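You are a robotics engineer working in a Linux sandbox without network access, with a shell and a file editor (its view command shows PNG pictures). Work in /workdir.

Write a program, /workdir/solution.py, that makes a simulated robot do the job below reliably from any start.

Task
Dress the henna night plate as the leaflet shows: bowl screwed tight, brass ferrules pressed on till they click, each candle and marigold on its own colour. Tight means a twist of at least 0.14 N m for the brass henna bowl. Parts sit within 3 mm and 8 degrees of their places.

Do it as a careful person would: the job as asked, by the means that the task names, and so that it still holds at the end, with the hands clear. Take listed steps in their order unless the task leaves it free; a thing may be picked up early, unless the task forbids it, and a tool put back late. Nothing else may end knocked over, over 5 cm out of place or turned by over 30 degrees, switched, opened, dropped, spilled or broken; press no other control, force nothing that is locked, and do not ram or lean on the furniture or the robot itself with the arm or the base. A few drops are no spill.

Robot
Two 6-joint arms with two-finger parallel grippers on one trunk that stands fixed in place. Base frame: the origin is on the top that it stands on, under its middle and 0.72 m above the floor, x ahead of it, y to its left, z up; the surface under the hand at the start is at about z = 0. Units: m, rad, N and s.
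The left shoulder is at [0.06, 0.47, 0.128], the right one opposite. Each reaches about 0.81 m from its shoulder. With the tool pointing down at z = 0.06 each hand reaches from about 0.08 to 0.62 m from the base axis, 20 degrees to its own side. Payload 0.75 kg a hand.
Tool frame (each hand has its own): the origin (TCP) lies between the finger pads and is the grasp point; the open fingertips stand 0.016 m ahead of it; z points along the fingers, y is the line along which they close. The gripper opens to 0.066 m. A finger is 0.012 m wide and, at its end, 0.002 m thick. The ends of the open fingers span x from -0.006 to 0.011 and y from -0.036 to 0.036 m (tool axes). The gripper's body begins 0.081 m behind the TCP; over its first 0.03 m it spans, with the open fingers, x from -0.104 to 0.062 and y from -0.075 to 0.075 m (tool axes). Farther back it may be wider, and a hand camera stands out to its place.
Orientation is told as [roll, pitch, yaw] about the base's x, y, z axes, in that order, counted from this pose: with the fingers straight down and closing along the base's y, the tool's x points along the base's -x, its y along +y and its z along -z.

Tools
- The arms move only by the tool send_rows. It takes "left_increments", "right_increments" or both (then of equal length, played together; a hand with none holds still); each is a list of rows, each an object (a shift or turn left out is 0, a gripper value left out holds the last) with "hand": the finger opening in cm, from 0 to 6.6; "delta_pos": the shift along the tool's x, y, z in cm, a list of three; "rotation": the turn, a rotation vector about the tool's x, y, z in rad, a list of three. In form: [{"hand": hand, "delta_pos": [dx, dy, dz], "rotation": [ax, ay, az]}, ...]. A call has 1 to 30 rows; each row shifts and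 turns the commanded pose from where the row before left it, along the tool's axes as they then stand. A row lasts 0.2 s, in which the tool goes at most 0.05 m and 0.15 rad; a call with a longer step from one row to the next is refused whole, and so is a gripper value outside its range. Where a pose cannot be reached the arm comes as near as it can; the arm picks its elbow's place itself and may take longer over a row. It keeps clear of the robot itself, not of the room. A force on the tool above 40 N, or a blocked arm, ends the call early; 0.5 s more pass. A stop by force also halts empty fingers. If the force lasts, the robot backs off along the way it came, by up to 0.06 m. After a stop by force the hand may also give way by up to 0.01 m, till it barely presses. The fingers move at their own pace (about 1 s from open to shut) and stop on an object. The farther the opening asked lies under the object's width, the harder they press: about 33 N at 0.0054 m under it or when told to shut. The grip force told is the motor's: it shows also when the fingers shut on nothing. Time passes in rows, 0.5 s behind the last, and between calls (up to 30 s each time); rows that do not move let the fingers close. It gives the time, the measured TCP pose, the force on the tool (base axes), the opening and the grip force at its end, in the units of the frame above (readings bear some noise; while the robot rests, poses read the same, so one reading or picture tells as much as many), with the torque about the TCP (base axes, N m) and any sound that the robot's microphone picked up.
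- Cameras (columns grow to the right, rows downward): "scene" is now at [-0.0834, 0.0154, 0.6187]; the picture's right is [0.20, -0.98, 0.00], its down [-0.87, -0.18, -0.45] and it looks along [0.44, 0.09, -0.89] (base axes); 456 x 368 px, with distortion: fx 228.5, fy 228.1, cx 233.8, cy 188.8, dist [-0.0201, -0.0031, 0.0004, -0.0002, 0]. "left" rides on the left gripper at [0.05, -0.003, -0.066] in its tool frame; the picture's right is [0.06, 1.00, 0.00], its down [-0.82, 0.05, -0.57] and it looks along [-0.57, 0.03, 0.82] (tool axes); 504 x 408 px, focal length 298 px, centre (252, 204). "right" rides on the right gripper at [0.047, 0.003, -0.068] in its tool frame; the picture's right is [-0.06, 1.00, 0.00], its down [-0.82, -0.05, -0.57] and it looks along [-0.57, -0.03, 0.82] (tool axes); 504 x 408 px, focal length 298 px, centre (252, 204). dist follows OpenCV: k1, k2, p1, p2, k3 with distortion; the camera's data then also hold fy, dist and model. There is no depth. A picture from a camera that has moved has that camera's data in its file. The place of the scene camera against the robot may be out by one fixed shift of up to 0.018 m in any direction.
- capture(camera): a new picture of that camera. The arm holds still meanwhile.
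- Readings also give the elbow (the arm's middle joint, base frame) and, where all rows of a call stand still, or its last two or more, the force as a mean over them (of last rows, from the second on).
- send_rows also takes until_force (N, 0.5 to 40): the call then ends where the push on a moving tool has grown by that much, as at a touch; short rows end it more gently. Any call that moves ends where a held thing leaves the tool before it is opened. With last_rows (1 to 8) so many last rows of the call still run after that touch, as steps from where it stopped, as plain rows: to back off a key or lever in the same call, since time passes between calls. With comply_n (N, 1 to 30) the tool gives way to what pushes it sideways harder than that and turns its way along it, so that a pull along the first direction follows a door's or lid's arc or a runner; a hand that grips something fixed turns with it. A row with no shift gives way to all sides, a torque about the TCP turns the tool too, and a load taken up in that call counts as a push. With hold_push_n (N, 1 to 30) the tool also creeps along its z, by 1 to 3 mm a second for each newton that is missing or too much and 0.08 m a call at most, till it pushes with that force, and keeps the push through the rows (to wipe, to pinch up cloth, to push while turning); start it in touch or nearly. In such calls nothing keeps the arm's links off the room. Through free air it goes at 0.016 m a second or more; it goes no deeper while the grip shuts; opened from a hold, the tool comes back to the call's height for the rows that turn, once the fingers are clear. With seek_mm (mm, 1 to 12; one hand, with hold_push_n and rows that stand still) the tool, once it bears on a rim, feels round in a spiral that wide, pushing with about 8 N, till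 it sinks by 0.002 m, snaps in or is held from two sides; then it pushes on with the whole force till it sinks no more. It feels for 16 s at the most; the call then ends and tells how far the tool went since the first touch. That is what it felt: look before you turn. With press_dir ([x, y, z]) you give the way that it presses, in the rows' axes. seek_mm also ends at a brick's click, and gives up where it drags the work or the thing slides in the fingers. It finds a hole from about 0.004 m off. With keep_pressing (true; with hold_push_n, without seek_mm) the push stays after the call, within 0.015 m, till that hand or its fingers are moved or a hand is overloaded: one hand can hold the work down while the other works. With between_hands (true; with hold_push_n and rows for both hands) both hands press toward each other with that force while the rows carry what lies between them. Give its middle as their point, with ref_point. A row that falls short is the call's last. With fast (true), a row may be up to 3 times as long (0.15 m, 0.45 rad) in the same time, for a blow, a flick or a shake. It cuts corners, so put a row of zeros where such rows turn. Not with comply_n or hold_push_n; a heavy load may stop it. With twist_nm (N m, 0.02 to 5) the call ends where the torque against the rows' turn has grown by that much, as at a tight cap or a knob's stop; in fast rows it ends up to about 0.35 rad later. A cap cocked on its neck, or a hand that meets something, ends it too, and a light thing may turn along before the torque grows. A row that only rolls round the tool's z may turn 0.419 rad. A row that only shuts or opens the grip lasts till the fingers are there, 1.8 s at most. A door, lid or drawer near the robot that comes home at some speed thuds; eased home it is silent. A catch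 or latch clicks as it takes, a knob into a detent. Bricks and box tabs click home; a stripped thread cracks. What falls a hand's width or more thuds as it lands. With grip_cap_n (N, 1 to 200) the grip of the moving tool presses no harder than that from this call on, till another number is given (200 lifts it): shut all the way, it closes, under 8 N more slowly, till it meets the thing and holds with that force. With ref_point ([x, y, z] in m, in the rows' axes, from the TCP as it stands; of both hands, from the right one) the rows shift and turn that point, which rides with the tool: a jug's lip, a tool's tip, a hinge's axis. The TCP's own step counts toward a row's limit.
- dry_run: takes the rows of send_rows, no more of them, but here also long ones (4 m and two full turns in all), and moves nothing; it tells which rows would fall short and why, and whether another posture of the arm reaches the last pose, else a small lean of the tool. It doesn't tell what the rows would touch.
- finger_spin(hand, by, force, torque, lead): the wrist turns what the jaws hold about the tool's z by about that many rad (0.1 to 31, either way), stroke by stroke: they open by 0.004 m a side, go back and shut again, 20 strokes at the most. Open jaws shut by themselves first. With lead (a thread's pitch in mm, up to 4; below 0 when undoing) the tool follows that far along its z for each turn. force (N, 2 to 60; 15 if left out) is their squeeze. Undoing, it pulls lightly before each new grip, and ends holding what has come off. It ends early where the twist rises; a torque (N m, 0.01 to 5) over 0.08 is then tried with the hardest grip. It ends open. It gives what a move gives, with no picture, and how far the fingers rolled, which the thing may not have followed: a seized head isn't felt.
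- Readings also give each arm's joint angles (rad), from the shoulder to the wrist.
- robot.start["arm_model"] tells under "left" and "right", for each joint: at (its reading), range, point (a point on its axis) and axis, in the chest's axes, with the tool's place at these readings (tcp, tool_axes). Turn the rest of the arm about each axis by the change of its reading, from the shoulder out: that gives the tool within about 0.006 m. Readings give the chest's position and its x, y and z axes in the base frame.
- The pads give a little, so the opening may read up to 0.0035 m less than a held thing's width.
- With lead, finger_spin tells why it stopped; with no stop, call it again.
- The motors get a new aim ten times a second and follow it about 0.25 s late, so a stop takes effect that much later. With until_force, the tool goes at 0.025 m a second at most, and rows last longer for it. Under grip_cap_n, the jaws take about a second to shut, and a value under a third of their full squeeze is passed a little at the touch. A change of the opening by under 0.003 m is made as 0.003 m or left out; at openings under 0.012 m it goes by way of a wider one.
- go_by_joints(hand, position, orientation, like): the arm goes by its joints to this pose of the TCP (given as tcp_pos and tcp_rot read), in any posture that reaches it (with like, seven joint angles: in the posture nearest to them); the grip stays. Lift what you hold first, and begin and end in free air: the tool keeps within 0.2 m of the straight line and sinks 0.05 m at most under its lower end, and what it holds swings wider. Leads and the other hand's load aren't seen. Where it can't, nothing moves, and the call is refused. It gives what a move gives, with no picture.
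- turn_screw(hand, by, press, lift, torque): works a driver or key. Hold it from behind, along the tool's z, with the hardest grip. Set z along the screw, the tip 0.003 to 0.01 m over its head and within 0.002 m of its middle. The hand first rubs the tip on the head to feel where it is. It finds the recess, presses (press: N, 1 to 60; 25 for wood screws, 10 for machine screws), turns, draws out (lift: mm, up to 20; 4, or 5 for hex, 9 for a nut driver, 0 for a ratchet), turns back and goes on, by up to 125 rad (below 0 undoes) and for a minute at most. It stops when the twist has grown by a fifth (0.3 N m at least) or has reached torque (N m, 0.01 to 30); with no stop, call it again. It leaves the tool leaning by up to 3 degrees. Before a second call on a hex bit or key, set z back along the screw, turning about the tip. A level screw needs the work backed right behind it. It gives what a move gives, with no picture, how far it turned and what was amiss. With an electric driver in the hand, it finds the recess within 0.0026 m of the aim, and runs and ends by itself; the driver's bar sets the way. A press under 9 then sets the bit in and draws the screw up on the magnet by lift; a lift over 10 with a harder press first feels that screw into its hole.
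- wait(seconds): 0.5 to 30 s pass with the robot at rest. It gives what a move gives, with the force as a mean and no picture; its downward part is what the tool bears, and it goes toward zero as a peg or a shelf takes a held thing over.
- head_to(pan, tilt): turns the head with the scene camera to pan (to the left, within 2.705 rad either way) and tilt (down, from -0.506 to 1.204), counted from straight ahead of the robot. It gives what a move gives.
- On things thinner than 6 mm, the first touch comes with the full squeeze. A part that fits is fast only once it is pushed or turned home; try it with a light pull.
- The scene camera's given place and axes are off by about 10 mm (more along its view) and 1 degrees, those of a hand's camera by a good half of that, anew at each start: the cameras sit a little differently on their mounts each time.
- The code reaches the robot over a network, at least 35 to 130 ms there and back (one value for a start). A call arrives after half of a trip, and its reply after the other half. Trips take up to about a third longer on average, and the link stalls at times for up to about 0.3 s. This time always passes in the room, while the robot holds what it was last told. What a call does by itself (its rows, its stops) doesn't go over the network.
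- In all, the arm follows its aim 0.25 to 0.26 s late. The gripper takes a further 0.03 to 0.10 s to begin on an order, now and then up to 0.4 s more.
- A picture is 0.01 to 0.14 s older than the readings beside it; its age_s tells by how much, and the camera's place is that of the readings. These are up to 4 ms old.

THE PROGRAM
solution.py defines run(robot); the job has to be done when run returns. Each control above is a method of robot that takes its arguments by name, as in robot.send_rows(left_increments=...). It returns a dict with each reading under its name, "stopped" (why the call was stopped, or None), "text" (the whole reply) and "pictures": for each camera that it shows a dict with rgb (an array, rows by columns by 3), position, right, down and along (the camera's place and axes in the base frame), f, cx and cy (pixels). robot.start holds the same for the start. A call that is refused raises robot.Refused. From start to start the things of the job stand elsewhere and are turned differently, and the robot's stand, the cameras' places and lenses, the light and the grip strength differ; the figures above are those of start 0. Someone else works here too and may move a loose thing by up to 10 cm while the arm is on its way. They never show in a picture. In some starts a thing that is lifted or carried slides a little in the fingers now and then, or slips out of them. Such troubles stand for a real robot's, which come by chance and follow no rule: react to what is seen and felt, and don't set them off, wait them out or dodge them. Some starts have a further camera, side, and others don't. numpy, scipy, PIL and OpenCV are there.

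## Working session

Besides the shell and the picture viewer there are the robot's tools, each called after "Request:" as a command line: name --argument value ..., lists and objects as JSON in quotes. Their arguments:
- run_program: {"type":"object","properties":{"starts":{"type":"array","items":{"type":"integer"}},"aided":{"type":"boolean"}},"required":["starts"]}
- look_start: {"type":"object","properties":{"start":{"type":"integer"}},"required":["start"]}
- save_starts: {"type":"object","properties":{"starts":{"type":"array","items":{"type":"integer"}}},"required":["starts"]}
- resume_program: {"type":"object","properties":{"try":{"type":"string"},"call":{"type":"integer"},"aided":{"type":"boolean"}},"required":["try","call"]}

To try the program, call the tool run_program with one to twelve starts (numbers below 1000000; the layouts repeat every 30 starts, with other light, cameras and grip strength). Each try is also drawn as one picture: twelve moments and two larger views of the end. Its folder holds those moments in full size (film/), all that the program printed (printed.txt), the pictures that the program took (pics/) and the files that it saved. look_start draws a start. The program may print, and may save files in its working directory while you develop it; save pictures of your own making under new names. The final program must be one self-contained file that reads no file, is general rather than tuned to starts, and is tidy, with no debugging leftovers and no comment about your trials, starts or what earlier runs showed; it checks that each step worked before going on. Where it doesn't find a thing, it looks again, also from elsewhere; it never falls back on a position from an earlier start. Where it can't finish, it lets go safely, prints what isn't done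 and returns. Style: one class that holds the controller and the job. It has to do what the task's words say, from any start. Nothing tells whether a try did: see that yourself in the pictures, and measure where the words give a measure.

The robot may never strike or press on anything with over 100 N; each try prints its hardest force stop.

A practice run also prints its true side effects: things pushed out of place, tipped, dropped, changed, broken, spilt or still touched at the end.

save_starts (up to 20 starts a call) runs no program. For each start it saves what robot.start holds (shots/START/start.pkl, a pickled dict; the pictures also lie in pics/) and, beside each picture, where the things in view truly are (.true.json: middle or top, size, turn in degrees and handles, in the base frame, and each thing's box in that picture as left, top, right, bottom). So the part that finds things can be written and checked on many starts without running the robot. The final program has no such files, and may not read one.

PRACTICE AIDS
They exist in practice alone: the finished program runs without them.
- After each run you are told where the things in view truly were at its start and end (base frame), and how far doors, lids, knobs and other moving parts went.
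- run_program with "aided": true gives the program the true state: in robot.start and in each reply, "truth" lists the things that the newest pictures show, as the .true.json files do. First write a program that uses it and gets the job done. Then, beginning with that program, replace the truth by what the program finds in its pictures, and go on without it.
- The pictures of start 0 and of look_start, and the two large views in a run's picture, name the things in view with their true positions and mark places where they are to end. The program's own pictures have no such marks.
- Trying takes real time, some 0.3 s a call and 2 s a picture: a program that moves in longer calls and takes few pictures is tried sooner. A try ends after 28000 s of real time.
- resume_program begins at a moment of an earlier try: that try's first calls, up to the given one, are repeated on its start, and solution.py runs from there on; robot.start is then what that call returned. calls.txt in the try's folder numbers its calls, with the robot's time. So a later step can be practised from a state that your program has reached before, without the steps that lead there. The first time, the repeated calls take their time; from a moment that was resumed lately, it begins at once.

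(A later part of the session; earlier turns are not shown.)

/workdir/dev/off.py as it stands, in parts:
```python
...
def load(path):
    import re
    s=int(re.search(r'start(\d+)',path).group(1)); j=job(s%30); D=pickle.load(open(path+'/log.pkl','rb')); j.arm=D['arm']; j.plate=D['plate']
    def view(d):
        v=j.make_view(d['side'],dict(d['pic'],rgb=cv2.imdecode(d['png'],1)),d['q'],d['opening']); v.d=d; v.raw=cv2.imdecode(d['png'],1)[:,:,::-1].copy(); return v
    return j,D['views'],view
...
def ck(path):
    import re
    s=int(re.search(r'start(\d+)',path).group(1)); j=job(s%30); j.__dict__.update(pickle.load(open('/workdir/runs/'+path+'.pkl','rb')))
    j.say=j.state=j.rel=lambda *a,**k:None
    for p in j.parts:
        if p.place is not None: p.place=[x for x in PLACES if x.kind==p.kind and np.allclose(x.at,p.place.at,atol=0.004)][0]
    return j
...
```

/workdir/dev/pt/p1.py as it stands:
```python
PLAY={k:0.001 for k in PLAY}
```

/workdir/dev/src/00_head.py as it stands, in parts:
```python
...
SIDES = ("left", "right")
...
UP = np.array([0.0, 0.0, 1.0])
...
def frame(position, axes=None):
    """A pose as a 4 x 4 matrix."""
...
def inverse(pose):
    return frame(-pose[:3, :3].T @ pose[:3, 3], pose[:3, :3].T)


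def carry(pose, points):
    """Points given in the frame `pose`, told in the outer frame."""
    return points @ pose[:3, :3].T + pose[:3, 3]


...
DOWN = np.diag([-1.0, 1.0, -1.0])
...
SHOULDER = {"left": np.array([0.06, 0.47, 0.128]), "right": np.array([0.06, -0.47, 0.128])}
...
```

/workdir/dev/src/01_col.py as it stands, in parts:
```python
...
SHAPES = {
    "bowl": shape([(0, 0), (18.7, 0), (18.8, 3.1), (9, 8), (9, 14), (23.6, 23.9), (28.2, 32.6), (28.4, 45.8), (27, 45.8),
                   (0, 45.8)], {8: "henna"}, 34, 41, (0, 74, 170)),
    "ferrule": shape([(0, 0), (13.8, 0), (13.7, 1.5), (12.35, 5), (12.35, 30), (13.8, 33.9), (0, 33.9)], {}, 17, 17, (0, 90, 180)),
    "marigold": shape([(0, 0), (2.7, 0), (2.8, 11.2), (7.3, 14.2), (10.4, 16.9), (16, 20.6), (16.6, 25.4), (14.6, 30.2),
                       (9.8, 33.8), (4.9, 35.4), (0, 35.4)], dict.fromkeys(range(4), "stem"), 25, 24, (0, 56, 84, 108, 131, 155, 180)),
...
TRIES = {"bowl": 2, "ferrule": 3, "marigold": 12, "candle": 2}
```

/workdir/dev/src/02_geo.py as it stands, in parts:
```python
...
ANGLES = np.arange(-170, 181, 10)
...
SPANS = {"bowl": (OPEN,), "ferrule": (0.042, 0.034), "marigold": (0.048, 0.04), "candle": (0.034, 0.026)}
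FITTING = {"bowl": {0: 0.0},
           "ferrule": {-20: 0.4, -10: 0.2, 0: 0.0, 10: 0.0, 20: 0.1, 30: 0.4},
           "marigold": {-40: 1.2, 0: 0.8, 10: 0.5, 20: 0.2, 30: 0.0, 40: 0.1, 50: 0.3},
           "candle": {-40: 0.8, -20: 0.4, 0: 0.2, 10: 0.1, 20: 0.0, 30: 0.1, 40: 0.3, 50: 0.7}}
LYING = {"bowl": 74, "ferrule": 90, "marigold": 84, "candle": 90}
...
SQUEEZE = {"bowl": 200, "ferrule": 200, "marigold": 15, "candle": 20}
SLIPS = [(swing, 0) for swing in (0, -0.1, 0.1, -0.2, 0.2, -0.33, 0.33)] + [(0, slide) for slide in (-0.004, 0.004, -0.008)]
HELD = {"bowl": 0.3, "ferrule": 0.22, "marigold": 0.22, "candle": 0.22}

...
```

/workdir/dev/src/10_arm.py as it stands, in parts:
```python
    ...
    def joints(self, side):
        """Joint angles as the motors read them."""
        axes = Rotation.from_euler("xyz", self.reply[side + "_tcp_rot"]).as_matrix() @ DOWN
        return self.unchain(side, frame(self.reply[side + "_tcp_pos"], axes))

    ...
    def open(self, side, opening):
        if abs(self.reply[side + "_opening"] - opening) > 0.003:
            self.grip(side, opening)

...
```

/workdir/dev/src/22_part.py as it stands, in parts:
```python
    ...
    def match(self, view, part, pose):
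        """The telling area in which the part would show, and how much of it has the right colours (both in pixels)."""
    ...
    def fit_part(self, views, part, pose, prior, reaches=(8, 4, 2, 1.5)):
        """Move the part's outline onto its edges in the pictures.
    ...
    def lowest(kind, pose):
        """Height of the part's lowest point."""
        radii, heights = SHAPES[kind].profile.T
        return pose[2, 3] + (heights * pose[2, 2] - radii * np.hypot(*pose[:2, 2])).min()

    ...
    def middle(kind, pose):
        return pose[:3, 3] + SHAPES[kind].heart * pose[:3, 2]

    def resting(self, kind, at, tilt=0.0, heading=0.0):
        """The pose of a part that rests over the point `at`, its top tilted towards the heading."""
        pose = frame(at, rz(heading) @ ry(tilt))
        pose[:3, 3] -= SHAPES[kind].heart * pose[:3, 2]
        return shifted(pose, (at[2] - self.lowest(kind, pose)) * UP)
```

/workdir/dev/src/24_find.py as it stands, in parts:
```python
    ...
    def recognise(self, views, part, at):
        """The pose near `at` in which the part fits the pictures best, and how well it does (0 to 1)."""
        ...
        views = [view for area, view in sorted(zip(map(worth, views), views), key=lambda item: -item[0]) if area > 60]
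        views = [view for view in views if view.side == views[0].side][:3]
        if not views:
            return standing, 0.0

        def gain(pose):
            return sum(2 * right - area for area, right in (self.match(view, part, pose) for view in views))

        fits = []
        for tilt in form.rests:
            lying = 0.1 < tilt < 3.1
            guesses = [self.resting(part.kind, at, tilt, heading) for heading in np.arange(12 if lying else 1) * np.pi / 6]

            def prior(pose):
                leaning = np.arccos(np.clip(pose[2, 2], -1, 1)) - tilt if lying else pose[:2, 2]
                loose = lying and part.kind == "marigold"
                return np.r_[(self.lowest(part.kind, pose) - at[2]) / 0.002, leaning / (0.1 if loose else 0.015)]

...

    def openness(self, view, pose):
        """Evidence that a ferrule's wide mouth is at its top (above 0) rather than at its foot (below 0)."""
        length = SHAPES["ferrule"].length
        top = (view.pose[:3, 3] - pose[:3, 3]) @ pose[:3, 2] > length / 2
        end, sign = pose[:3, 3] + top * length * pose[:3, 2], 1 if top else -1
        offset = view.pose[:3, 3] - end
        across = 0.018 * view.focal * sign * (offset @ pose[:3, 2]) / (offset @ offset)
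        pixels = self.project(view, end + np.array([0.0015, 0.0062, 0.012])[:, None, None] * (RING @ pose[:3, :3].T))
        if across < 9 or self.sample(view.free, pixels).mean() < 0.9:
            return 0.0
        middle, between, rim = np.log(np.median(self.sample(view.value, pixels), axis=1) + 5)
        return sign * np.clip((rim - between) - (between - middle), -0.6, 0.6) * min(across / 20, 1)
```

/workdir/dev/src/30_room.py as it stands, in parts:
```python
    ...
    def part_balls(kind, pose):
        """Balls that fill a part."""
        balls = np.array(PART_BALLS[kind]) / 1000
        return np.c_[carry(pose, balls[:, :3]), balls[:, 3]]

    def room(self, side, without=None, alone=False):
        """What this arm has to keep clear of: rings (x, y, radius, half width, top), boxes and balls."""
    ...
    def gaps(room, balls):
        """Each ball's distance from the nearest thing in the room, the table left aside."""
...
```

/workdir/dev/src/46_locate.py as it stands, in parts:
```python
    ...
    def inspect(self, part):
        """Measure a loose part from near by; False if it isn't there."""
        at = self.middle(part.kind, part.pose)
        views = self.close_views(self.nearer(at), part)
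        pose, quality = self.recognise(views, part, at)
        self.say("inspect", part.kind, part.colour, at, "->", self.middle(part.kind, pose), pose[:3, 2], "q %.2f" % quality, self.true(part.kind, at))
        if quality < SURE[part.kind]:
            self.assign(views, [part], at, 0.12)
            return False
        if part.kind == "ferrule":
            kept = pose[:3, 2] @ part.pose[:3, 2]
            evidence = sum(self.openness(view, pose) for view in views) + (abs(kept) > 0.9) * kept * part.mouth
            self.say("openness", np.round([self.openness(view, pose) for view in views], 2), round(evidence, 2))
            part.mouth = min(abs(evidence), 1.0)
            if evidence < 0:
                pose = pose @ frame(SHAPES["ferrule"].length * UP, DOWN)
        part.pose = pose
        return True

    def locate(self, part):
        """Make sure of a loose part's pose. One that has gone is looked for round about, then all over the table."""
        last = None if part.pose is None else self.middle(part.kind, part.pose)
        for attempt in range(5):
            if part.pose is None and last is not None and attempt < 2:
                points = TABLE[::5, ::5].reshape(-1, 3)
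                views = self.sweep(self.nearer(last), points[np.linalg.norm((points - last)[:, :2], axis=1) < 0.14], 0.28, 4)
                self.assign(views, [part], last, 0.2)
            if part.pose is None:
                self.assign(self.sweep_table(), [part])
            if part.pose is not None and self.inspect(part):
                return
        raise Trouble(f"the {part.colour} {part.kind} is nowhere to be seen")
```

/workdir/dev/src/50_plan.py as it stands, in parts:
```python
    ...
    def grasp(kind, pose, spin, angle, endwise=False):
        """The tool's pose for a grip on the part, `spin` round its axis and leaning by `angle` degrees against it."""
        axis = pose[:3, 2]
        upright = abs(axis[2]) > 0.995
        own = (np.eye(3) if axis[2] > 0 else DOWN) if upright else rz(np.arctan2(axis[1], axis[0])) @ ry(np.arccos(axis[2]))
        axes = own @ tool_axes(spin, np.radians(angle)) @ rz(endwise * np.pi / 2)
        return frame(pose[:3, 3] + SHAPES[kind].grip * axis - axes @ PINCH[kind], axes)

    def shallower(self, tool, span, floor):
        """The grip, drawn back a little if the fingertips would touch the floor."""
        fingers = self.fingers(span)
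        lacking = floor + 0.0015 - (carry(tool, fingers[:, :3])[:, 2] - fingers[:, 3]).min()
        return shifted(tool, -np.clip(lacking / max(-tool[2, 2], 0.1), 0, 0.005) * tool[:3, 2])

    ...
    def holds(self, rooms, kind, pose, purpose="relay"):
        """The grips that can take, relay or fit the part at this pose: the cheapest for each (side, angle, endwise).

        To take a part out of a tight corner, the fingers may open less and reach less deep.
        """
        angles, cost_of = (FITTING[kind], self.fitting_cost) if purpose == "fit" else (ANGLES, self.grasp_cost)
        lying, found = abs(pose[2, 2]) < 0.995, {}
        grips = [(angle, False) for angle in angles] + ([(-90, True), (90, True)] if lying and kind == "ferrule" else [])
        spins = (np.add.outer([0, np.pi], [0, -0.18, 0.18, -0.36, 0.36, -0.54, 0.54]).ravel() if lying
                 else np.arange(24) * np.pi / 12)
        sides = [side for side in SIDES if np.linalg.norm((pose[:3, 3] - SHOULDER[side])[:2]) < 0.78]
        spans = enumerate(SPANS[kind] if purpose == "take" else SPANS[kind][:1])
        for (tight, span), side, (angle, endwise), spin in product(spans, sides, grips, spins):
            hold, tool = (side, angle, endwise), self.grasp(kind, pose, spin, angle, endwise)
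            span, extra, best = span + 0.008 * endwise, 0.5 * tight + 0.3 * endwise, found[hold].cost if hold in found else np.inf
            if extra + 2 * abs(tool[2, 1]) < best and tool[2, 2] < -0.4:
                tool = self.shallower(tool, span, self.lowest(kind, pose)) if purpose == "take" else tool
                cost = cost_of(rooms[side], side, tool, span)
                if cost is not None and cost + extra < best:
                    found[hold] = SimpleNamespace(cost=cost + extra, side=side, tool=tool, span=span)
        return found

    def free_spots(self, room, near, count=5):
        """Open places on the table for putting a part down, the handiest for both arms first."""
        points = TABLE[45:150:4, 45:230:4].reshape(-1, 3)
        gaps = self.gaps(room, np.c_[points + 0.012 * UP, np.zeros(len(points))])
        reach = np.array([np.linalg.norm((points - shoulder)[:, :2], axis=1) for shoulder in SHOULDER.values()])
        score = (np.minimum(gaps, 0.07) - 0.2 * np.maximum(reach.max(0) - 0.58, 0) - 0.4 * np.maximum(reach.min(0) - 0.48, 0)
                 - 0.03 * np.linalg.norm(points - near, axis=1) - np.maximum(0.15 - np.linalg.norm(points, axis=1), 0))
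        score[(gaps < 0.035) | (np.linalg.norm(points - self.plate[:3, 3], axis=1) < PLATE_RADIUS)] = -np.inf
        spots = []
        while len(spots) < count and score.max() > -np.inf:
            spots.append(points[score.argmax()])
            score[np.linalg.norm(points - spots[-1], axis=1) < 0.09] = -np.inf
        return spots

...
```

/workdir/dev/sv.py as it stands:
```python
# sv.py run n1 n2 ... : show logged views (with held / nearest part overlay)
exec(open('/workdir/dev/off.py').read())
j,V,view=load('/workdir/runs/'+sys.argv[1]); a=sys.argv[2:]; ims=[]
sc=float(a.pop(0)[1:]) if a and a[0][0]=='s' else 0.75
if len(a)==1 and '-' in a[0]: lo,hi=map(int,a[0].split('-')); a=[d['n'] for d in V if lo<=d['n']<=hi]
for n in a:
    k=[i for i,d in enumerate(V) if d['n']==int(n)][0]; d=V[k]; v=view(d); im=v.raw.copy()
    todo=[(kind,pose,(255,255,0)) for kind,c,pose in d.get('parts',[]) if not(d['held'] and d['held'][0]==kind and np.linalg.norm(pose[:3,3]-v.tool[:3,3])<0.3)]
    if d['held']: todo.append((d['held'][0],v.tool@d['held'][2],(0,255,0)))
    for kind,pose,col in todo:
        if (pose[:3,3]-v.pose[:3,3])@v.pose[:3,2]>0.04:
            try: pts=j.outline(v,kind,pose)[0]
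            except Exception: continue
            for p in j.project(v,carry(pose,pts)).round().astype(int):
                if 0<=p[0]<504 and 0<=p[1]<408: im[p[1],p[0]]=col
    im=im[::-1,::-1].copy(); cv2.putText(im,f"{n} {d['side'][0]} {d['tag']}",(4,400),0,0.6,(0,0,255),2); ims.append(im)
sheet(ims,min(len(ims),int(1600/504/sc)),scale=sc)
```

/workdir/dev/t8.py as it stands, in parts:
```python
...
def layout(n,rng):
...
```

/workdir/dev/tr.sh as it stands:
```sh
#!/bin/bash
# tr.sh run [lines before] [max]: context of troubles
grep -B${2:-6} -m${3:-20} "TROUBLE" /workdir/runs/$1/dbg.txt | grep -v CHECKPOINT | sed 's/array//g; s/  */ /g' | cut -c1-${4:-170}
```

```bash
cd /workdir && python3 - <<'E'
p='dev/src/02_geo.py'; s=open(p).read()
s=s.replace('"marigold": {-40: 1.2,','"marigold": {-40: 2.5,').replace('"candle": {-40: 0.8, -20: 0.4, 0: 0.2,','"candle": {-40: 2.5, -20: 3.0, 0: 0.3,')
s=s.replace('''SLIPS = [(swing, 0) for swing in (0, -0.1, 0.1, -0.2, 0.2, -0.33, 0.33)] + [(0, slide) for slide in (-0.004, 0.004, -0.008)]
HELD = {"bowl": 0.3, "ferrule": 0.22, "marigold": 0.22, "candle": 0.22}''','''# A held part is looked for after each of these slips (swing, slide) and within some play; it has to fit that well.
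SLIPS = ([(swing, 0) for swing in (0, -0.1, 0.1, -0.2, 0.2, -0.33, 0.33, -0.45, 0.45)]
         + [(0, slide / 1000) for slide in (-2, 2, -4, 4, -8)])
PLAY = {"bowl": 0.003, "ferrule": 0.003, "marigold": 0.001, "candle": 0.003}
HELD = {"bowl": 0.3, "ferrule": 0.22, "marigold": 0.28, "candle": 0.22}''')
open(p,'w').write(s)
E
python3 dev/t29.py candle,marigold | cut -c1-190; python3 dev/t29.py candle dev/pt/p1.py | cut -c1-190; grep -h "plan candle\|plan marigold" runs/029*/dbg.txt runs/030*/dbg.txt runs/032*/dbg.txt | sed 's/.*plan \([a-z]*\) .*int64(\(.*\)), False) \([0-9.]*\).*/\1 \2/' | sort | uniq -c
```

```text
('candle', 'green', False) 114 median z,ray,side,tilt [-0.1  0.1  0.  -0.7] sd [0.77 1.   0.66 1.59] |z|>2: 0.01 >3: 0.00  |ray|>2: 0.05  |tilt|>3: 0.06
('candle', 'green', True) 68 median z,ray,side,tilt [-0.5 -0.4 -0.   3.7] sd [1.8  0.99 0.62 3.04] |z|>2: 0.22 >3: 0.13  |ray|>2: 0.07  |tilt|>3: 0.57
('candle', 'red', False) 118 median z,ray,side,tilt [ 0.2 -0.1  0.1 -1.3] sd [ 2.64  1.16  0.45 64.83] |z|>2: 0.20 >3: 0.19  |ray|>2: 0.07  |tilt|>3: 0.22
('candle', 'red', True) 61 median z,ray,side,tilt [-0.1 -0.5 -0.   3.5] sd [ 2.24  1.36  0.42 54.18] |z|>2: 0.21 >3: 0.11  |ray|>2: 0.10  |tilt|>3: 0.72
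('marigold', 'orange', False) 99 median z,ray,side,tilt [ 0.3  0.2  0.1 -0.6] sd [1.1  0.93 0.67 2.13] |z|>2: 0.03 >3: 0.02  |ray|>2: 0.05  |tilt|>3: 0.06
('marigold', 'orange', True) 54 median z,ray,side,tilt [0.3 0.4 0.2 0. ] sd [1.43 1.23 0.65 3.01] |z|>2: 0.04 >3: 0.04  |ray|>2: 0.13  |tilt|>3: 0.09
('marigold', 'pink', False) 97 median z,ray,side,tilt [ 0.2  0.2 -0.1 -0.2] sd [0.6  0.71 0.62 0.81] |z|>2: 0.01 >3: 0.00  |ray|>2: 0.02  |tilt|>3: 0.01
('marigold', 'pink', True) 51 median z,ray,side,tilt [ 0.2  0.3 -0.1 -0. ] sd [0.54 0.84 0.69 1.18] |z|>2: 0.02 >3: 0.00  |ray|>2: 0.04  |tilt|>3: 0.02
('candle', 'green', False) 115 median z,ray,side,tilt [-0.3  0.1  0.  -0.7] sd [0.78 1.02 0.66 1.37] |z|>2: 0.03 >3: 0.01  |ray|>2: 0.06  |tilt|>3: 0.03
('candle', 'green', True) 68 median z,ray,side,tilt [-0.5 -0.5 -0.1  2.7] sd [1.34 1.63 0.63 2.9 ] |z|>2: 0.13 >3: 0.04  |ray|>2: 0.13  |tilt|>3: 0.51
('candle', 'red', False) 117 median z,ray,side,tilt [-0.1  0.1  0.1 -1.1] sd [ 2.62  1.    0.64 65.12] |z|>2: 0.21 >3: 0.17  |ray|>2: 0.04  |tilt|>3: 0.21
('candle', 'red', True) 61 median z,ray,side,tilt [-0.2 -0.8  0.   2.4] sd [ 1.69  1.25  0.87 54.58] |z|>2: 0.13 >3: 0.10  |ray|>2: 0.10  |tilt|>3: 0.59
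      2 candle -20
      1 candle -60
      8 candle 0
     71 candle 20
     14 candle 30
      3 candle 40
      3 candle 50
      2 marigold -130
      2 marigold -40
      1 marigold 100
      5 marigold 140
      2 marigold 20
     75 marigold 30
      9 marigold 40
      1 marigold 50
```

```bash
cd /workdir && grep -n "inspect candle\|TROUBLE\|plan candle" runs/032_start21/dbg.txt | cut -c1-190 | head -24; python3 dev/sv.py 032_start21 s1.0 780-800
```

```text
386:#611 t956 inspect candle green [ 0.4448 -0.1984  0.0386] -> [ 0.4442 -0.1968  0.0398] [0.0056 0.0036 1.    ] q 0.58 ([0.445, -0.195, 0.039], -180.0, 0)
387:#611 t956 plan candle green ('right', np.int64(20), False) 0.07 None
414:#646 t994 inspect candle green [ 0.4443 -0.2564  0.0399] -> [ 0.4437 -0.2563  0.0403] [ 0.0018 -0.0067  1.    ] q 0.63 ([0.445, -0.255, 0.039], -180.0, 0)
415:#646 t994 plan candle green ('right', np.int64(20), False) 0.07 None
441:#675 t1031 inspect candle red [ 0.3837 -0.1974  0.0381] -> [ 0.3844 -0.1958  0.0396] [0.0072 0.0004 1.    ] q 0.73 ([0.385, -0.195, 0.039], -180.0, 0)
442:#675 t1031 plan candle red ('right', np.int64(20), False) 0.07 None
469:#706 t1066 inspect candle red [ 0.3832 -0.257   0.039 ] -> [ 0.384  -0.256   0.0399] [0.0001 0.0008 1.    ] q 0.74 ([0.385, -0.255, 0.039], -180.0, 0)
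470:#706 t1066 plan candle red ('right', np.int64(-20), False) 0.89 None
541:#781 t1164 TROUBLE the candle doesn't go into its place
546:#795 t1187 inspect candle red [ 0.1154 -0.1151  0.0418] -> [ 0.1117 -0.1139  0.0093] [ 0.86    0.5103 -0.0009] q 0.45 ([0.095, -0.126, 0.009], 121.0, 90)
547:#795 t1187 plan candle red ('left', np.int64(-60), False) 2.25 (array([0.1 , 0.14, 0.  ]), array([0., 0., 1.]))
555:#817 t1233 inspect candle red [0.1007 0.1361 0.0492] -> [0.1017 0.1378 0.0456] [0.0072 0.0053 1.    ] q 0.65 ([0.1, 0.137, 0.039], 34.0, 180)
556:#817 t1233 plan candle red ('left', np.int64(20), False) 0.06 None
579:#844 t1267 TROUBLE the candle doesn't sit in its place
581:#849 t1274 inspect candle red [0.3225 0.0762 0.0643] -> [0.3236 0.0754 0.0644] [-0.0283  0.0242  0.9993] q 0.57 ([0.322, 0.075, 0.058], 57.0, 176)
582:#849 t1274 plan candle red ('left', np.int64(20), False) 0.06 None
605:#876 t1300 TROUBLE the candle doesn't sit in its place
607:#881 t1307 inspect candle red [0.3243 0.0763 0.0657] -> [0.3246 0.0752 0.0638] [-0.024   0.0193  0.9995] q 0.50 ([0.323, 0.075, 0.058], 55.0, 176)
608:#881 t1307 plan candle red ('left', np.int64(20), False) 0.06 None
632:#910 t1334 TROUBLE the candle doesn't sit in its place
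634:#915 t1340 inspect candle red [0.3261 0.0732 0.066 ] -> [0.327  0.0721 0.0641] [-0.0034 -0.0092  1.    ] q 0.50 ([0.325, 0.072, 0.058], 53.0, 180)
635:#915 t1340 plan candle red ('left', np.int64(20), False) 0.06 None
658:#939 t1364 TROUBLE the candle doesn't sit in its place
660:#944 t1370 inspect candle red [0.3243 0.0751 0.0653] -> [0.3242 0.0739 0.0649] [-0.0375  0.032   0.9988] q 0.54 ([0.324, 0.074, 0.058], 39.0, 176)
```

View /workdir/dev/a.png

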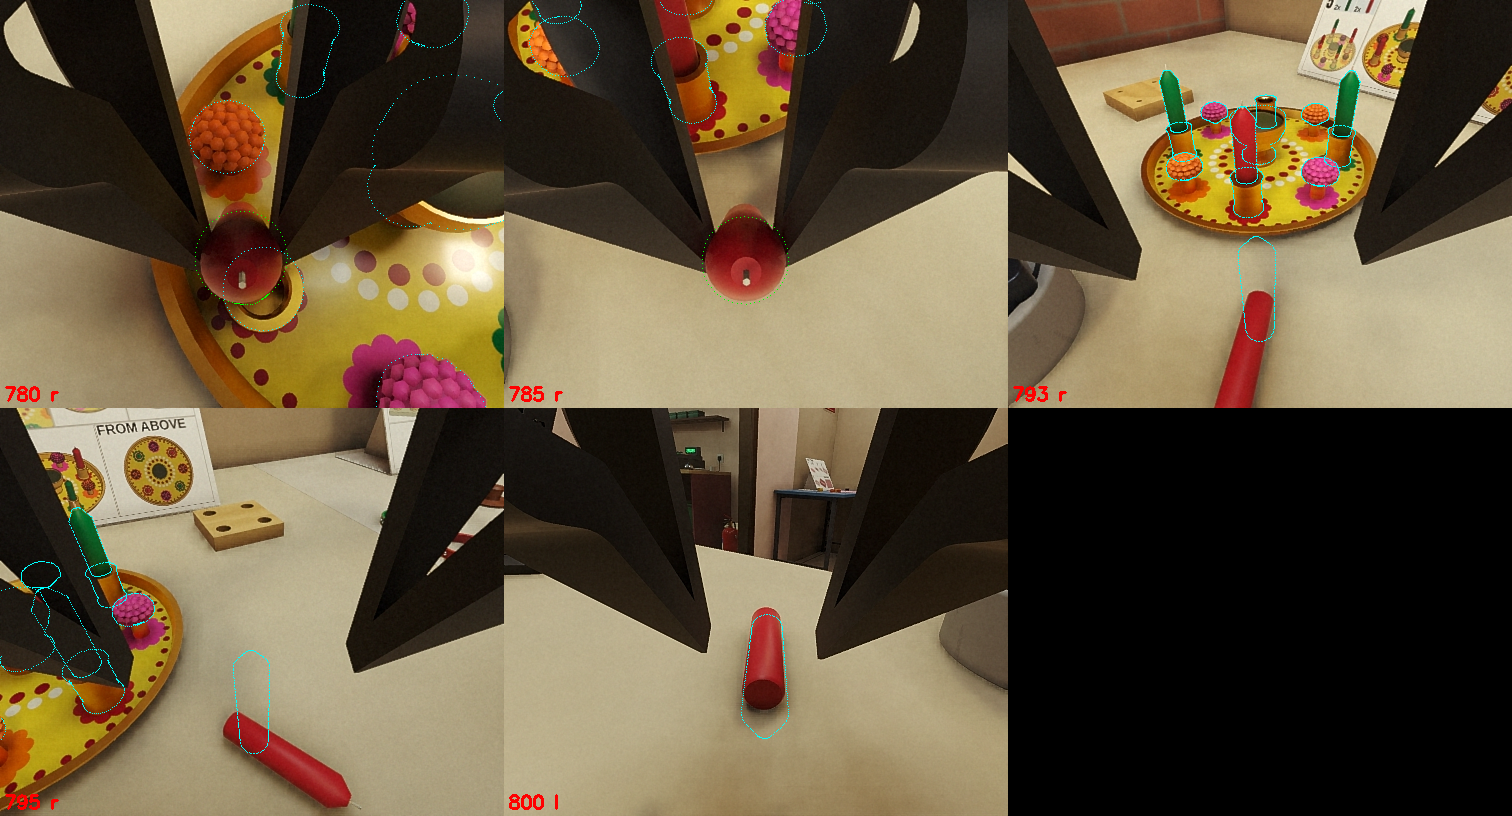

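```bash
cd /workdir && python3 - <<'E'
p='dev/src/24_find.py'; s=open(p).read()
a=s.index('        fits = []\n        for tilt in form.rests:'); b=s.index('    def openness(')
s=s[:a]+'''        def fitted(guess, tilt, lying):
            def prior(pose):
                leaning = np.arccos(np.clip(pose[2, 2], -1, 1)) - tilt if lying else pose[:2, 2]
                loose = lying and part.kind == "marigold"
                return np.r_[(self.lowest(part.kind, pose) - at[2]) / 0.002, leaning / (0.1 if loose else 0.015)]

            pose, on_edge = self.fit_part(views, part, guess, prior, (12, 9, 6, 3, 1.5))
            area, right = np.sum([self.match(view, part, pose) for view in views], 0)
            return 2 * right - area + (on_edge + (0 if tilt else 0.05)) * area, pose, on_edge * right / (area + 1)

        fits = []
        for tilt in form.rests:
            lying = 0.1 < tilt < 3.1
            long = lying and part.kind == "candle"
            guesses = [self.resting(part.kind, at, tilt, heading) @ frame(slide * UP)
                       for heading in np.arange(12 if lying else 1) * np.pi / 6
                       for slide in (np.linspace(-0.04, 0.04, 9) if long else [0.0])]
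            for guess in sorted(guesses, key=gain)[-TRIES[part.kind]:]:
                fits.append(fitted(guess, tilt, lying))
                if long:
                    fits.append(fitted(self.end_for_end(part.kind, fits[-1][1]), tilt, lying))
        _, pose, quality = max(fits, key=lambda item: item[0])
        return pose, quality

    @staticmethod
    def end_for_end(kind, pose):
        return pose @ frame(SHAPES[kind].length * UP, DOWN)

'''+s[b:]
open(p,'w').write(s)
p='dev/src/46_locate.py'; s=open(p).read()
s=s.replace('''"""Measure a loose part from near by; False if it isn't there."""''','''"""Measure a loose part from near by; False if it isn't just where it was looked for."""''')
s=s.replace('''                pose = pose @ frame(SHAPES["ferrule"].length * UP, DOWN)
        part.pose = pose
        return True''','''                pose = self.end_for_end(part.kind, pose)
        part.pose = pose
        return np.linalg.norm(self.middle(part.kind, pose) - at) < 0.015''')
s=s.replace("for attempt in range(5):","for attempt in range(6):")
open(p,'w').write(s)
E
cat > dev/t31.py <<'E'
# replay inspections of a kind
exec(open('/workdir/dev/off.py').read())
import re,multiprocessing as mp
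cv2.setNumThreads(1); kind=sys.argv[1]
def one(path):
    j,V,view=load(path); j.say=lambda *a:None; out=[]
    K=pickle.load(open(sorted(glob.glob(path+'/ck*.pkl'))[0],'rb')); j.leaflet=K['leaflet']; j.blocks=K['blocks']
    for n,col,at in re.findall(r'#(\d+) t\d+ inspect %s (\w+) \[([^\]]*)\]'%kind,open(path+'/dbg.txt').read()):
        at=np.array(at.split(),float); k=[i for i,d in enumerate(V) if d['n']==int(n)][0]; vs=[view(d) for d in V[k-1:k+1]]; j.plate=V[k]['plate']
        pose,q=j.recognise(vs,SimpleNamespace(kind=kind,colour=col),at); m=carry(pose,SHAPES[kind].length/2*UP)
        T=[t for d in V[k-1:k+1] for t in d['truth'] if (t['name']==kind if kind=='candle' else kind in t['name'])]; t=min(T,key=lambda t:np.linalg.norm(t['centre']-m))
        out.append((path[-11:],n,np.round(1000*(m-t['centre']),1),round(np.degrees(np.arccos(pose[2,2]))),t['tilt'],round(float(q),2),pose[:3,2].round(2)))
    return out
with mp.Pool(2) as p: R=sum(p.map(one,sorted(sum((glob.glob('/workdir/runs/%s*'%a) for a in sys.argv[2:]),[])),1),[])
print(len(R),'median',np.median([r[2] for r in R],0),'q',np.percentile([r[5] for r in R],[0,5,50]))
for r in R:
    if abs(r[3]-r[4])>8 or np.abs(r[2]).max()>6 or r[4]>8 and kind=='candle': print(*r)
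E
time python3 dev/t31.py candle 029 030 032
```

```text
102 median [-0.65 -0.15 -0.45] q [0.48 0.52 0.6 ]
/029_start7 619 [-8.8 -4.  -1.2] 0 0 0.57 [-0.01  0.    1.  ]
/029_start7 666 [-10.1  -3.5  -0.5] 1 0 0.55 [ 0.   -0.01  1.  ]
/029_start7 696 [-9.4 -3.2 -0.4] 0 0 0.6 [-0.  0.  1.]
/029_start7 726 [-10.   -3.2  -0.1] 0 0 0.64 [ 0. -0.  1.]
/029_start9 739 [-6.6 -1.9 -0.4] 0 0 0.52 [0. 0. 1.]
030_start12 585 [-9.4  0.8 -0.7] 1 0 0.58 [-0.   -0.01  1.  ]
030_start12 619 [-9.8  0.6 -0.7] 0 0 0.53 [0. 0. 1.]
030_start12 669 [-9.9 -0.  -0.5] 0 0 0.63 [0. 0. 1.]
030_start12 703 [-9.8  0.3 -0.6] 0 0 0.66 [0. 0. 1.]
030_start13 649 [-7.2  1.4 -0.5] 0 0 0.48 [0. 0. 1.]
030_start13 678 [-6.8  1.9 -0.5] 1 0 0.6 [-0.01 -0.01  1.  ]
030_start13 722 [-7.2  1.  -0.6] 0 0 0.66 [0. 0. 1.]
030_start13 755 [-6.7  1.4 -0.4] 0 0 0.65 [-0.   -0.01  1.  ]
030_start14 682 [-7.  -1.6 -0.5] 1 0 0.55 [-0.   -0.01  1.  ]
030_start14 724 [-7.  -1.9 -0.9] 0 0 0.51 [-0.  0.  1.]
030_start14 742 [-7.2 -2.  -0.6] 1 0 0.55 [-0.01 -0.    1.  ]
030_start14 772 [-7.2 -1.7 -0.5] 0 0 0.64 [ 0. -0.  1.]
030_start14 807 [-7.3 -1.8 -0.7] 0 0 0.65 [ 0.   -0.01  1.  ]
030_start15 634 [5.2 6.1 0.2] 0 0 0.55 [ 0.01 -0.    1.  ]
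030_start15 689 [4.5 6.2 0.1] 0 0 0.55 [0.01 0.01 1.  ]
032_start17 694 [-6.9 -0.9 -0.3] 0 0 0.52 [0. 0. 1.]
032_start17 727 [-6.5 -0.4 -0.4] 1 0 0.55 [ 0.   -0.01  1.  ]
032_start17 747 [-6.5 -0.7 -0.5] 0 0 0.56 [-0.01 -0.01  1.  ]
032_start17 784 [-6.7 -0.8 -0.6] 0 0 0.72 [0. 0. 1.]
032_start17 818 [-6.6 -0.7 -0.5] 0 0 0.68 [ 0. -0.  1.]
032_start21 795 [-0.6  1.7 -0.3] 89 90 0.81 [-0.86 -0.51  0.01]
032_start21 817 [ 1.6  0.8 -2.1] 180 180 0.68 [-0. -0. -1.]
032_start21 849 [1.6 0.4 5.8] 2 176 0.62 [-0.03  0.03  1.  ]
032_start21 881 [1.6 0.2 5.3] 2 176 0.53 [-0.02  0.03  1.  ]
032_start21 915 [ 2.  -0.  -1.5] 180 180 0.53 [ 0.  0. -1.]
032_start21 944 [ 0.2 -0.1  6.2] 3 176 0.59 [-0.04  0.03  1.  ]
032_start21 977 [ 2.  -0.6 -1.1] 178 177 0.55 [-0.02  0.04 -1.  ]
032_start21 1006 [ 2.1 -0.2  5.1] 1 180 0.53 [-0.   -0.01  1.  ]
real	0m12.813s
user	0m23.032s
sys	0m1.213s
```

```bash
cd /workdir && python3 - <<'E'
p='dev/src/50_plan.py'; s=open(p).read()
a=s.index('        To take a part out of a tight corner'); b=s.index('    def free_spots(')
s=s[:a]+'''        To take a part out of a tight corner, the fingers may open less, reach less deep and grip off its middle.
        """
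        angles, cost_of = (FITTING[kind], self.fitting_cost) if purpose == "fit" else (ANGLES, self.grasp_cost)
        lying, found = abs(pose[2, 2]) < 0.995, {}
        grips = [(angle, False) for angle in angles] + ([(-90, True), (90, True)] if lying and kind == "ferrule" else [])
        spins = (np.add.outer([0, np.pi], [0, -0.18, 0.18, -0.36, 0.36, -0.54, 0.54]).ravel() if lying
                 else np.arange(24) * np.pi / 12)
        sides = [side for side in SIDES if np.linalg.norm((pose[:3, 3] - SHOULDER[side])[:2]) < 0.78]
        ways = [(0.0, SPANS[kind][0], 0.0)]
        if purpose == "take":
            ways += [(0.5 + 100 * abs(slide), SPANS[kind][-1], slide) for slide in OFF_MIDDLE[kind]]
        for (extra, span, slide), side, (angle, endwise), spin in product(ways, sides, grips, spins):
            hold, tool = (side, angle, endwise), self.grasp(kind, pose @ frame(slide * UP), spin, angle, endwise)
            span, extra, best = span + 0.008 * endwise, extra + 0.3 * endwise, found[hold].cost if hold in found else np.inf
            if extra + 2 * abs(tool[2, 1]) < best and tool[2, 2] < -0.4 and not (endwise and slide):
                tool = self.shallower(tool, span, self.lowest(kind, pose)) if purpose == "take" else tool
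                cost = cost_of(rooms[side], side, tool, span)
                if cost is not None and cost + extra < best:
                    found[hold] = SimpleNamespace(cost=cost + extra, side=side, tool=tool, span=span)
        return found

'''+s[b:]
open(p,'w').write(s)
p='dev/src/02_geo.py'; s=open(p).read()
s=s.replace('''FITTING = {''','''OFF_MIDDLE = {"bowl": (0,), "ferrule": (0, 0.006, -0.006, 0.011, -0.011), "marigold": (0, 0.003), "candle": (0, 0.008, -0.015, -0.035)}
FITTING = {''')
open(p,'w').write(s)
E
cat > dev/t32.py <<'E'
# Monte Carlo: parts in tight corners
import sys; A=sys.argv[1:]; sys.argv=sys.argv[:1]; __name__='x'
exec(open('/workdir/dev/t8.py').read())
import multiprocessing as mp
kind=A[0]; tilts=eval(A[1]); N=int(A[2])
def one(n):
    rng=np.random.default_rng(n); j=layout(n,rng); out=[]
    if j is None: return []
    part=[p for p in j.parts if p.kind==kind][0]; rooms={s:j.room(s,part,alone=True) for s in SIDES}
    while len(out)<N:
        at=np.r_[rng.uniform(0.0,0.58),rng.uniform(-0.4,0.45),0]
        if np.linalg.norm(at-j.plate[:3,3])<0.13 or min(np.linalg.norm((at-s)[:2]) for s in SHOULDER.values())<0.2 or np.linalg.norm(at)<0.085: continue
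        pose=j.resting(kind,at,np.radians(rng.choice(tilts)),rng.uniform(0,6.3)); g=j.gaps(rooms['left'],j.part_balls(kind,pose)).min()
        if g<0.0: continue
        H=j.holds(rooms,kind,pose,'take'); out.append((n,at[:2].round(3),round(float(g),4),len(H),min([h.cost for h in H.values()],default=9),pose[:3,2].round(2)))
    return out
one.__module__='__main__'; sys.modules['__main__'].one=one
with mp.Pool(2) as p: R=sum(p.map(one,range(30),1),[])
print(len(R),'none',sum(r[3]==0 for r in R),'cost>1',sum(r[4]>1.1 for r in R))
for r in R:
    if r[3]==0: print(*r)
E
time python3 dev/t32.py ferrule '[90]' 30
```

```text
870 none 0 cost>1 12
real	3m27.781s
user	6m41.684s
sys	0m0.205s
```

```bash
cd /workdir && time python3 dev/t32.py marigold '[0,0,0,56,84,108,131,155,180]' 20; python3 dev/t32.py bowl '[0]' 12; python3 dev/t32.py candle '[90]' 8
```

```text
580 none 6 cost>1 19
0 [ 0.034 -0.114] 0.0022 0 9 [-0.91  0.29 -0.31]
2 [ 0.5   -0.028] 0.0011 0 9 [ 0.75 -0.58 -0.31]
3 [0.316 0.2  ] 0.005 0 9 [ 0.71  0.24 -0.66]
7 [0.491 0.144] 0.0002 0 9 [-0.02 -0.42 -0.91]
7 [ 0.087 -0.026] 0.001 0 9 [ 0.06  0.95 -0.31]
26 [ 0.514 -0.216] 0.0053 0 9 [-0.12  0.99  0.1 ]
348 none 0 cost>1 0
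232 none 0 cost>1 10
real	1m57.741s
user	3m43.621s
sys	0m0.253s
```

```bash
cd /workdir && dev/tr.sh 032_start23 7 3; echo; dev/tr.sh 032_start20 7 1; echo; for r in runs/029* runs/030* runs/032*; do grep -h TROUBLE $r/dbg.txt | sed 's/.*TROUBLE//' | sort | uniq -c | sed "s|^|${r#runs/} |"; done
```

```text
#216 t411 held ferrule [1.3 0.1 3.1] [-0.545 -0.006 -0.838] q 0.51 op 0.0255
#216 t411 plate [-0.9 1.5 0.1] moved 1.8 18
#219 t414 over rel [ 0.2 -0.1 12.8] [-0.1 0.1] F [1.7, -1.8, -4.4] 
#220 t415 z10.4 rel [-1.6 0.6 11.8] [0.2 0.2] F [-0.9, -0.8, 4.0] 
#221 t416 z7.9 rel [-3.8 -0.2 11.7] [0.8 0.5] F [-1.1, 1.2, 8.5] 
#222 t426 TEXT send_rows ['the left tool went since the first touch: [0.001, 0.0067, -0.0083]', 'stopped in row 3 (left hand): it sank and bears again, or is held from tw
#222 t426 seek rel [ 1.9 -1.7 3.3] [1.9 0.5] F [-0.9, -0.2, 1.1] stopped in row 3 (left hand): it sank and bears again, or is
#222 t426 TROUBLE the pose is out of the arm's reach

#239 t472 inspect ferrule brass [ 0.212 -0.1141 0.0181] -> [ 0.2118 -0.1144 0.0168] [-0.0028 0.0009 1. ] q 0.35 ([0.212, -0.116, 0.017], 166.0, 0)
#239 t472 openness [-0.03 0.6 ] 1.57
#239 t472 plan ferrule brass ('left', np.int64(20), False) 0.18 None
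#243 t486 standing ferrule [0. 0.8 1.1] [-0.0004 0.0051 1. ] q 0.82 col 0.71 low 0.0008
#246 t489 at l [ 209. -114.2 24.9] roll 0.06 F [2.4, -10.0, -2.8] M [0.24, 0.11, 0.0] op 0.0415 0.3 
#247 t490 shut l [ 210.6 -115.1 25.3] roll 0.06 F [2.2, -4.7, 0.2] M [-0.19, 0.02, 0.04] op 0.0332 33.2 
#249 t492 held ferrule [4.4 0.3 7.4] [-0.25 -0.008 -0.968] q 0.11 op 0.0332
#249 t492 TROUBLE the ferrule isn't properly in the hand

029_start0       1  the ferrule doesn't click
029_start0       1  the pose is out of the arm's reach
029_start2       1  the marigold isn't properly in the hand
029_start5       1  the ferrule isn't where it was
029_start5       1  the marigold isn't properly in the hand
029_start9       1  the candle doesn't go into its place
030_start10       1  the fingers missed the marigold
030_start10       1  the marigold isn't properly in the hand
030_start10       1  the marigold isn't where it was
030_start11       1  the ferrule isn't on its stud
030_start11       1  the ferrule isn't where it was
032_start17       1  the marigold isn't where it was
032_start19       1  the candle doesn't go into its place
032_start19       1  the ferrule isn't where it was
032_start20       1  the ferrule isn't properly in the hand
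032_start21       1  the candle doesn't go into its place
032_start21       7  the candle doesn't sit in its place
032_start23       1  the pose is out of the arm's reach
032_start24       8  no grip gets the ferrule to its place
```

```bash
cd /workdir && python3 dev/sv.py 032_start20 s0.75 237-262; grep -A14 "^#249" runs/032_start20/dbg.txt | cut -c1-170 | head -20; cat > dev/x.py <<'E'
exec(open('/workdir/dev/off.py').read())
j=ck('032_start23/ck222'); print(j.joints('left')); S=pickle.load(open('shots/0/start.pkl','rb'))
for k in S['arm_model']['left']['joints'] if 'joints' in S['arm_model']['left'] else S['arm_model']['left'].items(): print(k)
E
python3 dev/x.py | cut -c1-200;  grep -B3 "out of the arm" runs/029_start0/dbg.txt | cut -c1-150
```

```text
#249 t492 held ferrule [4.4 0.3 7.4] [-0.25  -0.008 -0.968] q 0.11 op 0.0332
#249 t492 TROUBLE the ferrule isn't properly in the hand
#249 t492 CHECKPOINT trouble
#253 t496 held ferrule [5.8 0.  4.7] [-0.184 -0.004 -0.983] q 0.16 op 0.0332
#254 t498 near l foot [130.4 -68.    0.6] roll 0.09 F [0.6, -1.9, 6.1] M [0.36, -0.11, -0.04] op 0.0332 33.2 
#255 t499 down l foot [130.6 -70.9   0.3] roll 0.06 F [-0.4, -0.4, 11.2] M [0.39, -0.07, -0.01] op 0.0332 32.5 
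#263 t515 inspect ferrule brass [ 0.1306 -0.0707  0.0173] -> [ 0.1297 -0.0675  0.0122] [-0.975  -0.222  -0.0076] q 0.62 ([0.129, -0.07, 0.014], 103.0, 91)
#263 t515 openness [0.   0.45] 0.45
#263 t515 plan ferrule brass ('right', np.int64(60), False) 2.78 (array([ 0.1  , -0.212,  0.   ]), array([0., 0., 1.]))
#267 t528 standing ferrule [ 0.4 -0.1 -0.6] [-0.9751 -0.2211 -0.0167] q 0.80 col 0.69 low -0.0025
#268 t530 at r [123.5 -69.1  16.4] roll -1.14 F [-1.7, 1.2, 2.8] M [-0.15, -0.06, -0.16] op 0.0418 0.0 
#269 t531 shut r [124.3 -69.1  16.4] roll -1.14 F [-0.6, 1.8, 4.0] M [-0.18, -0.1, -0.18] op 0.0257 32.7 
#271 t533 held ferrule [2.8 0.2 5.3] [-0.866  0.001 -0.499] q 0.75 op 0.0257
#274 t541 held ferrule [2.8 0.1 5.4] [-0.865  0.002 -0.502] q 0.74 op 0.0257
#275 t543 near r foot [  99.1 -212.2    5.7] roll -2.60 F [1.6, 0.8, 2.5] M [-0.03, 0.22, 0.17] op 0.0257 32.9 
#276 t544 down r foot [  98.  -212.2   -0.4] roll -2.62 F [0.0, -3.3, 9.1] M [-0.12, 0.17, 0.12] op 0.0257 33.1 
#283 t554 inspect ferrule brass [ 0.0982 -0.2122  0.0166] -> [ 0.0981 -0.2122  0.0168] [0.0001 0.0005 1.    ] q 0.48 ([0.097, -0.214, 0.017], 100.0, 0)
[ 1.009  -0.0321  2.5086 -1.0714  0.161   1.0844]
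('at', [0.68644, 0.03299, 0.0, 1.59907, -0.00087, 1.52751, 0.68173])
('range', [[-3.05433, 3.05433], [-1.81514, 1.22173], [0.0, 0.0], [0.03491, 3.10669], [-3.05433, 3.05433], [-1.8326, 2.19911], [-3.05433, 3.05433]])
('point', [[0.06, 0.47, -0.048], [0.06, 0.47, 0.0], [0.06, 0.47, 0.0], [0.1137, 0.426, 0.2979], [0.2681, 0.2995, 0.2857], [0.3453, 0.2362, 0.2796], [0.3439, 0.2375, 0.1748]])
('axis', [[0.0, 0.0, -1.0], [0.6338, 0.7735, 0.0], [0.0, 0.0, 0.0], [0.6338, 0.7735, 0.0], [-0.7721, 0.6326, 0.0612], [0.6338, 0.7735, 0.0009], [0.0133, -0.0121, 0.9998]])
('slides', [False, False, False, False, False, False, False])
('tcp', [0.3427, 0.2387, 0.0798])
('tool_axes', [[-0.9999, 0.0039, 0.0126], [0.004, 0.9999, 0.012], [-0.0125, 0.0121, -0.9998]])
#251 t438 z5.5 rel [-1.6 -0.5  9.5] [0.4 0. ] F [-2.2, 2.8, 10.0] 
#252 t441 TEXT send_rows ['the left tool went since the first touch: [0.0006, -0.0015, -0.0083]', 'stopped in row 3 (left hand): it sank and bears aga
#252 t441 seek rel [-3.2 -0.8  1.2] [1.1 0.4] F [-1.6, -0.3, 3.9] stopped in row 3 (left hand): it sank and bears again, or is
#252 t441 TROUBLE the pose is out of the arm's reach
```

View /workdir/dev/a.png

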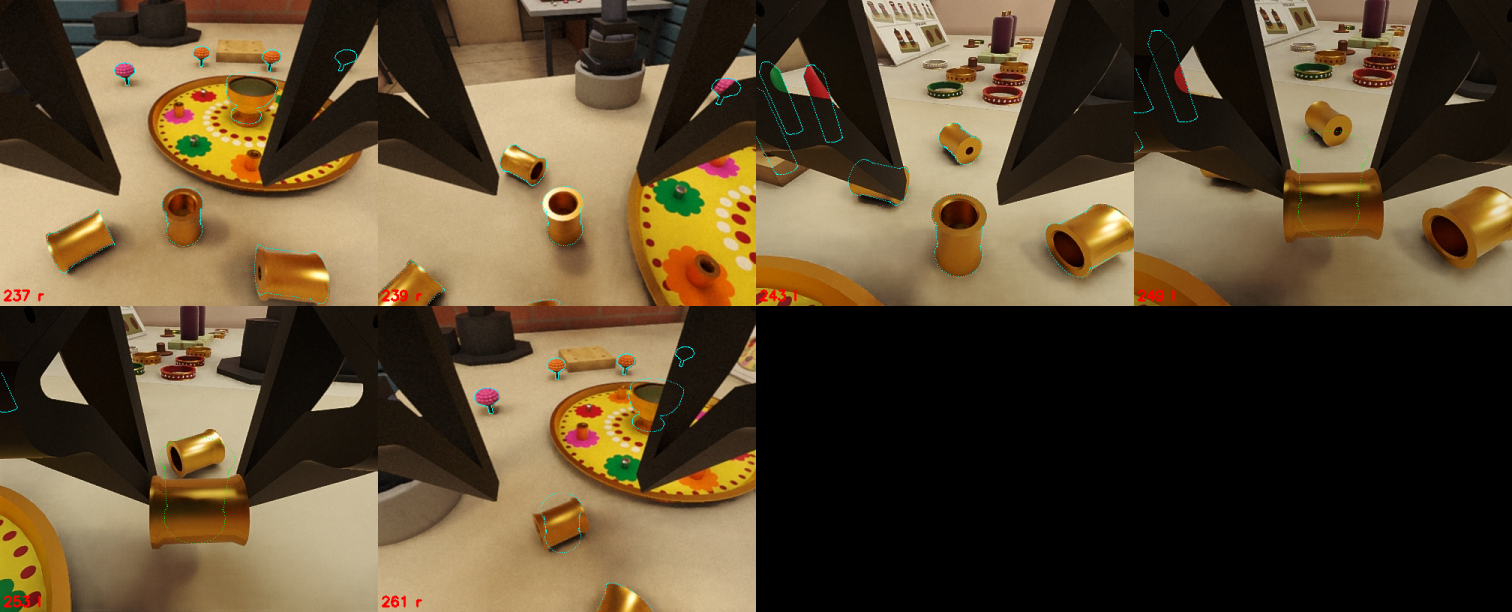

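```bash
cd /workdir && cat > dev/x.py <<'E'
exec(open('/workdir/dev/off.py').read())
import re
rows=[]
for path in sorted(glob.glob('runs/029*')+glob.glob('runs/030*')+glob.glob('runs/032*')):
    j,V,view=load(path); M=pickle.load(open(path+'/log.pkl','rb'))['moves']; txt=open(path+'/dbg.txt').read()
    for a,kind,b in re.findall(r'#(\d+) t\d+ standing (\w+)[^\n]*\n#(\d+) t\d+ at ',txt):
        ms=[m for m in M if int(a)<m['n']<=int(b)]
        E=[1000*(inverse(j.tool(m['side'],m['goal']))@j.tool(m['side'],m['q1']))[:3,3] for m in ms]
        m=ms[0]; d=m['goal']-m['q0']
        rows.append((path[-11:],a,kind,E[0],E[-1],m['goal'],d))
E0=np.array([r[3] for r in rows]); print(len(rows),'first sd',E0.std(0),'last sd',np.array([r[4] for r in rows]).std(0))
for r in sorted(rows,key=lambda r:-abs(r[3][1]))[:10]: print(r[:3],r[3].round(1),r[4].round(1),r[5].round(2),r[6].round(3))
print([ (r[:3],r[3].round(1),r[4].round(1),r[5].round(2),r[6].round(3)) for r in rows if 'start20' in r[0] and r[1]=='243'])
E
python3 dev/x.py
```

```text
433 first sd [1.6694 1.6267 1.9021] last sd [0.7459 0.6771 0.8345]
('032_start18', '174', 'ferrule') [ -7.2 -22.6 -29.9] [-0.1  0.5 -0.6] [1.34 0.46 1.76 0.53 1.15 1.04] [ 0.045  0.044  0.075  0.026 -0.077 -0.045]
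('030_start10', '472', 'marigold') [ 0.6  7.8 -1.6] [-0.2  0.5  0.5] [ 1.56  0.99  0.78 -0.26  0.69  0.38] [-0.022  0.194 -0.25   0.016  0.062 -0.047]
('032_start20', '243', 'ferrule') [-10.7   7.4  -0.3] [ 0.7 -3.   0.4] [1.31 0.76 1.13 0.02 0.91 0.06] [-0.011  0.097 -0.039  0.056 -0.024 -0.06 ]
('/029_start6', '201', 'ferrule') [-8.6  5.5 -1.4] [ 1.6 -1.7  2.3] [ 1.37  0.9   0.86 -0.05  0.99  0.14] [-0.006  0.115 -0.073  0.039  0.002 -0.05 ]
('030_start11', '363', 'ferrule') [-2.5  4.8  0.9] [-1.1 -1.4 -0.9] [ 1.38  0.56  1.49 -0.04  0.76  0.06] [-0.004  0.089 -0.     0.003 -0.092  0.005]
('/029_start9', '176', 'ferrule') [ 1.1 -4.3 -8.5] [ 1.6 -5.3 -7.5] [ 0.72  0.38  2.   -0.58  1.28 -0.65] [-0.057  0.031  0.112 -0.057 -0.137  0.031]
('/029_start5', '224', 'ferrule') [-9.9  4.3 -3.7] [ 1.4 -1.6  1.3] [1.29 0.59 1.44 0.01 0.77 0.01] [-0.001  0.115 -0.04   0.038 -0.032 -0.058]
('032_start21', '614', 'candle') [1.6 3.5 5. ] [-0.5 -1.9 -1.9] [ 0.53  0.33  1.72  0.29  0.85 -0.94] [ 0.019  0.068  0.031  0.016 -0.122 -0.011]
('/029_start6', '179', 'ferrule') [-0.3 -3.4  0.2] [ 0.7 -0.  -0.7] [ 1.64  0.26  2.33 -2.02  0.49  2.42] [-0.062  0.167 -0.084 -0.206  0.009  0.18 ]
('/029_start9', '353', 'ferrule') [-1.3  3.2  0.2] [-0.2 -1.1 -0.2] [ 1.44  0.51  1.57  0.03  0.66 -0.17] [ 0.011  0.1   -0.014  0.003 -0.092  0.002]
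[(('032_start20', '243', 'ferrule'), array([-10.7,   7.4,  -0.3]), array([ 0.7, -3. ,  0.4]), array([1.31, 0.76, 1.13, 0.02, 0.91, 0.06]), array([-0.011,  0.097, -0.039,  0.056, -0.024, -0.06 ]))]
```

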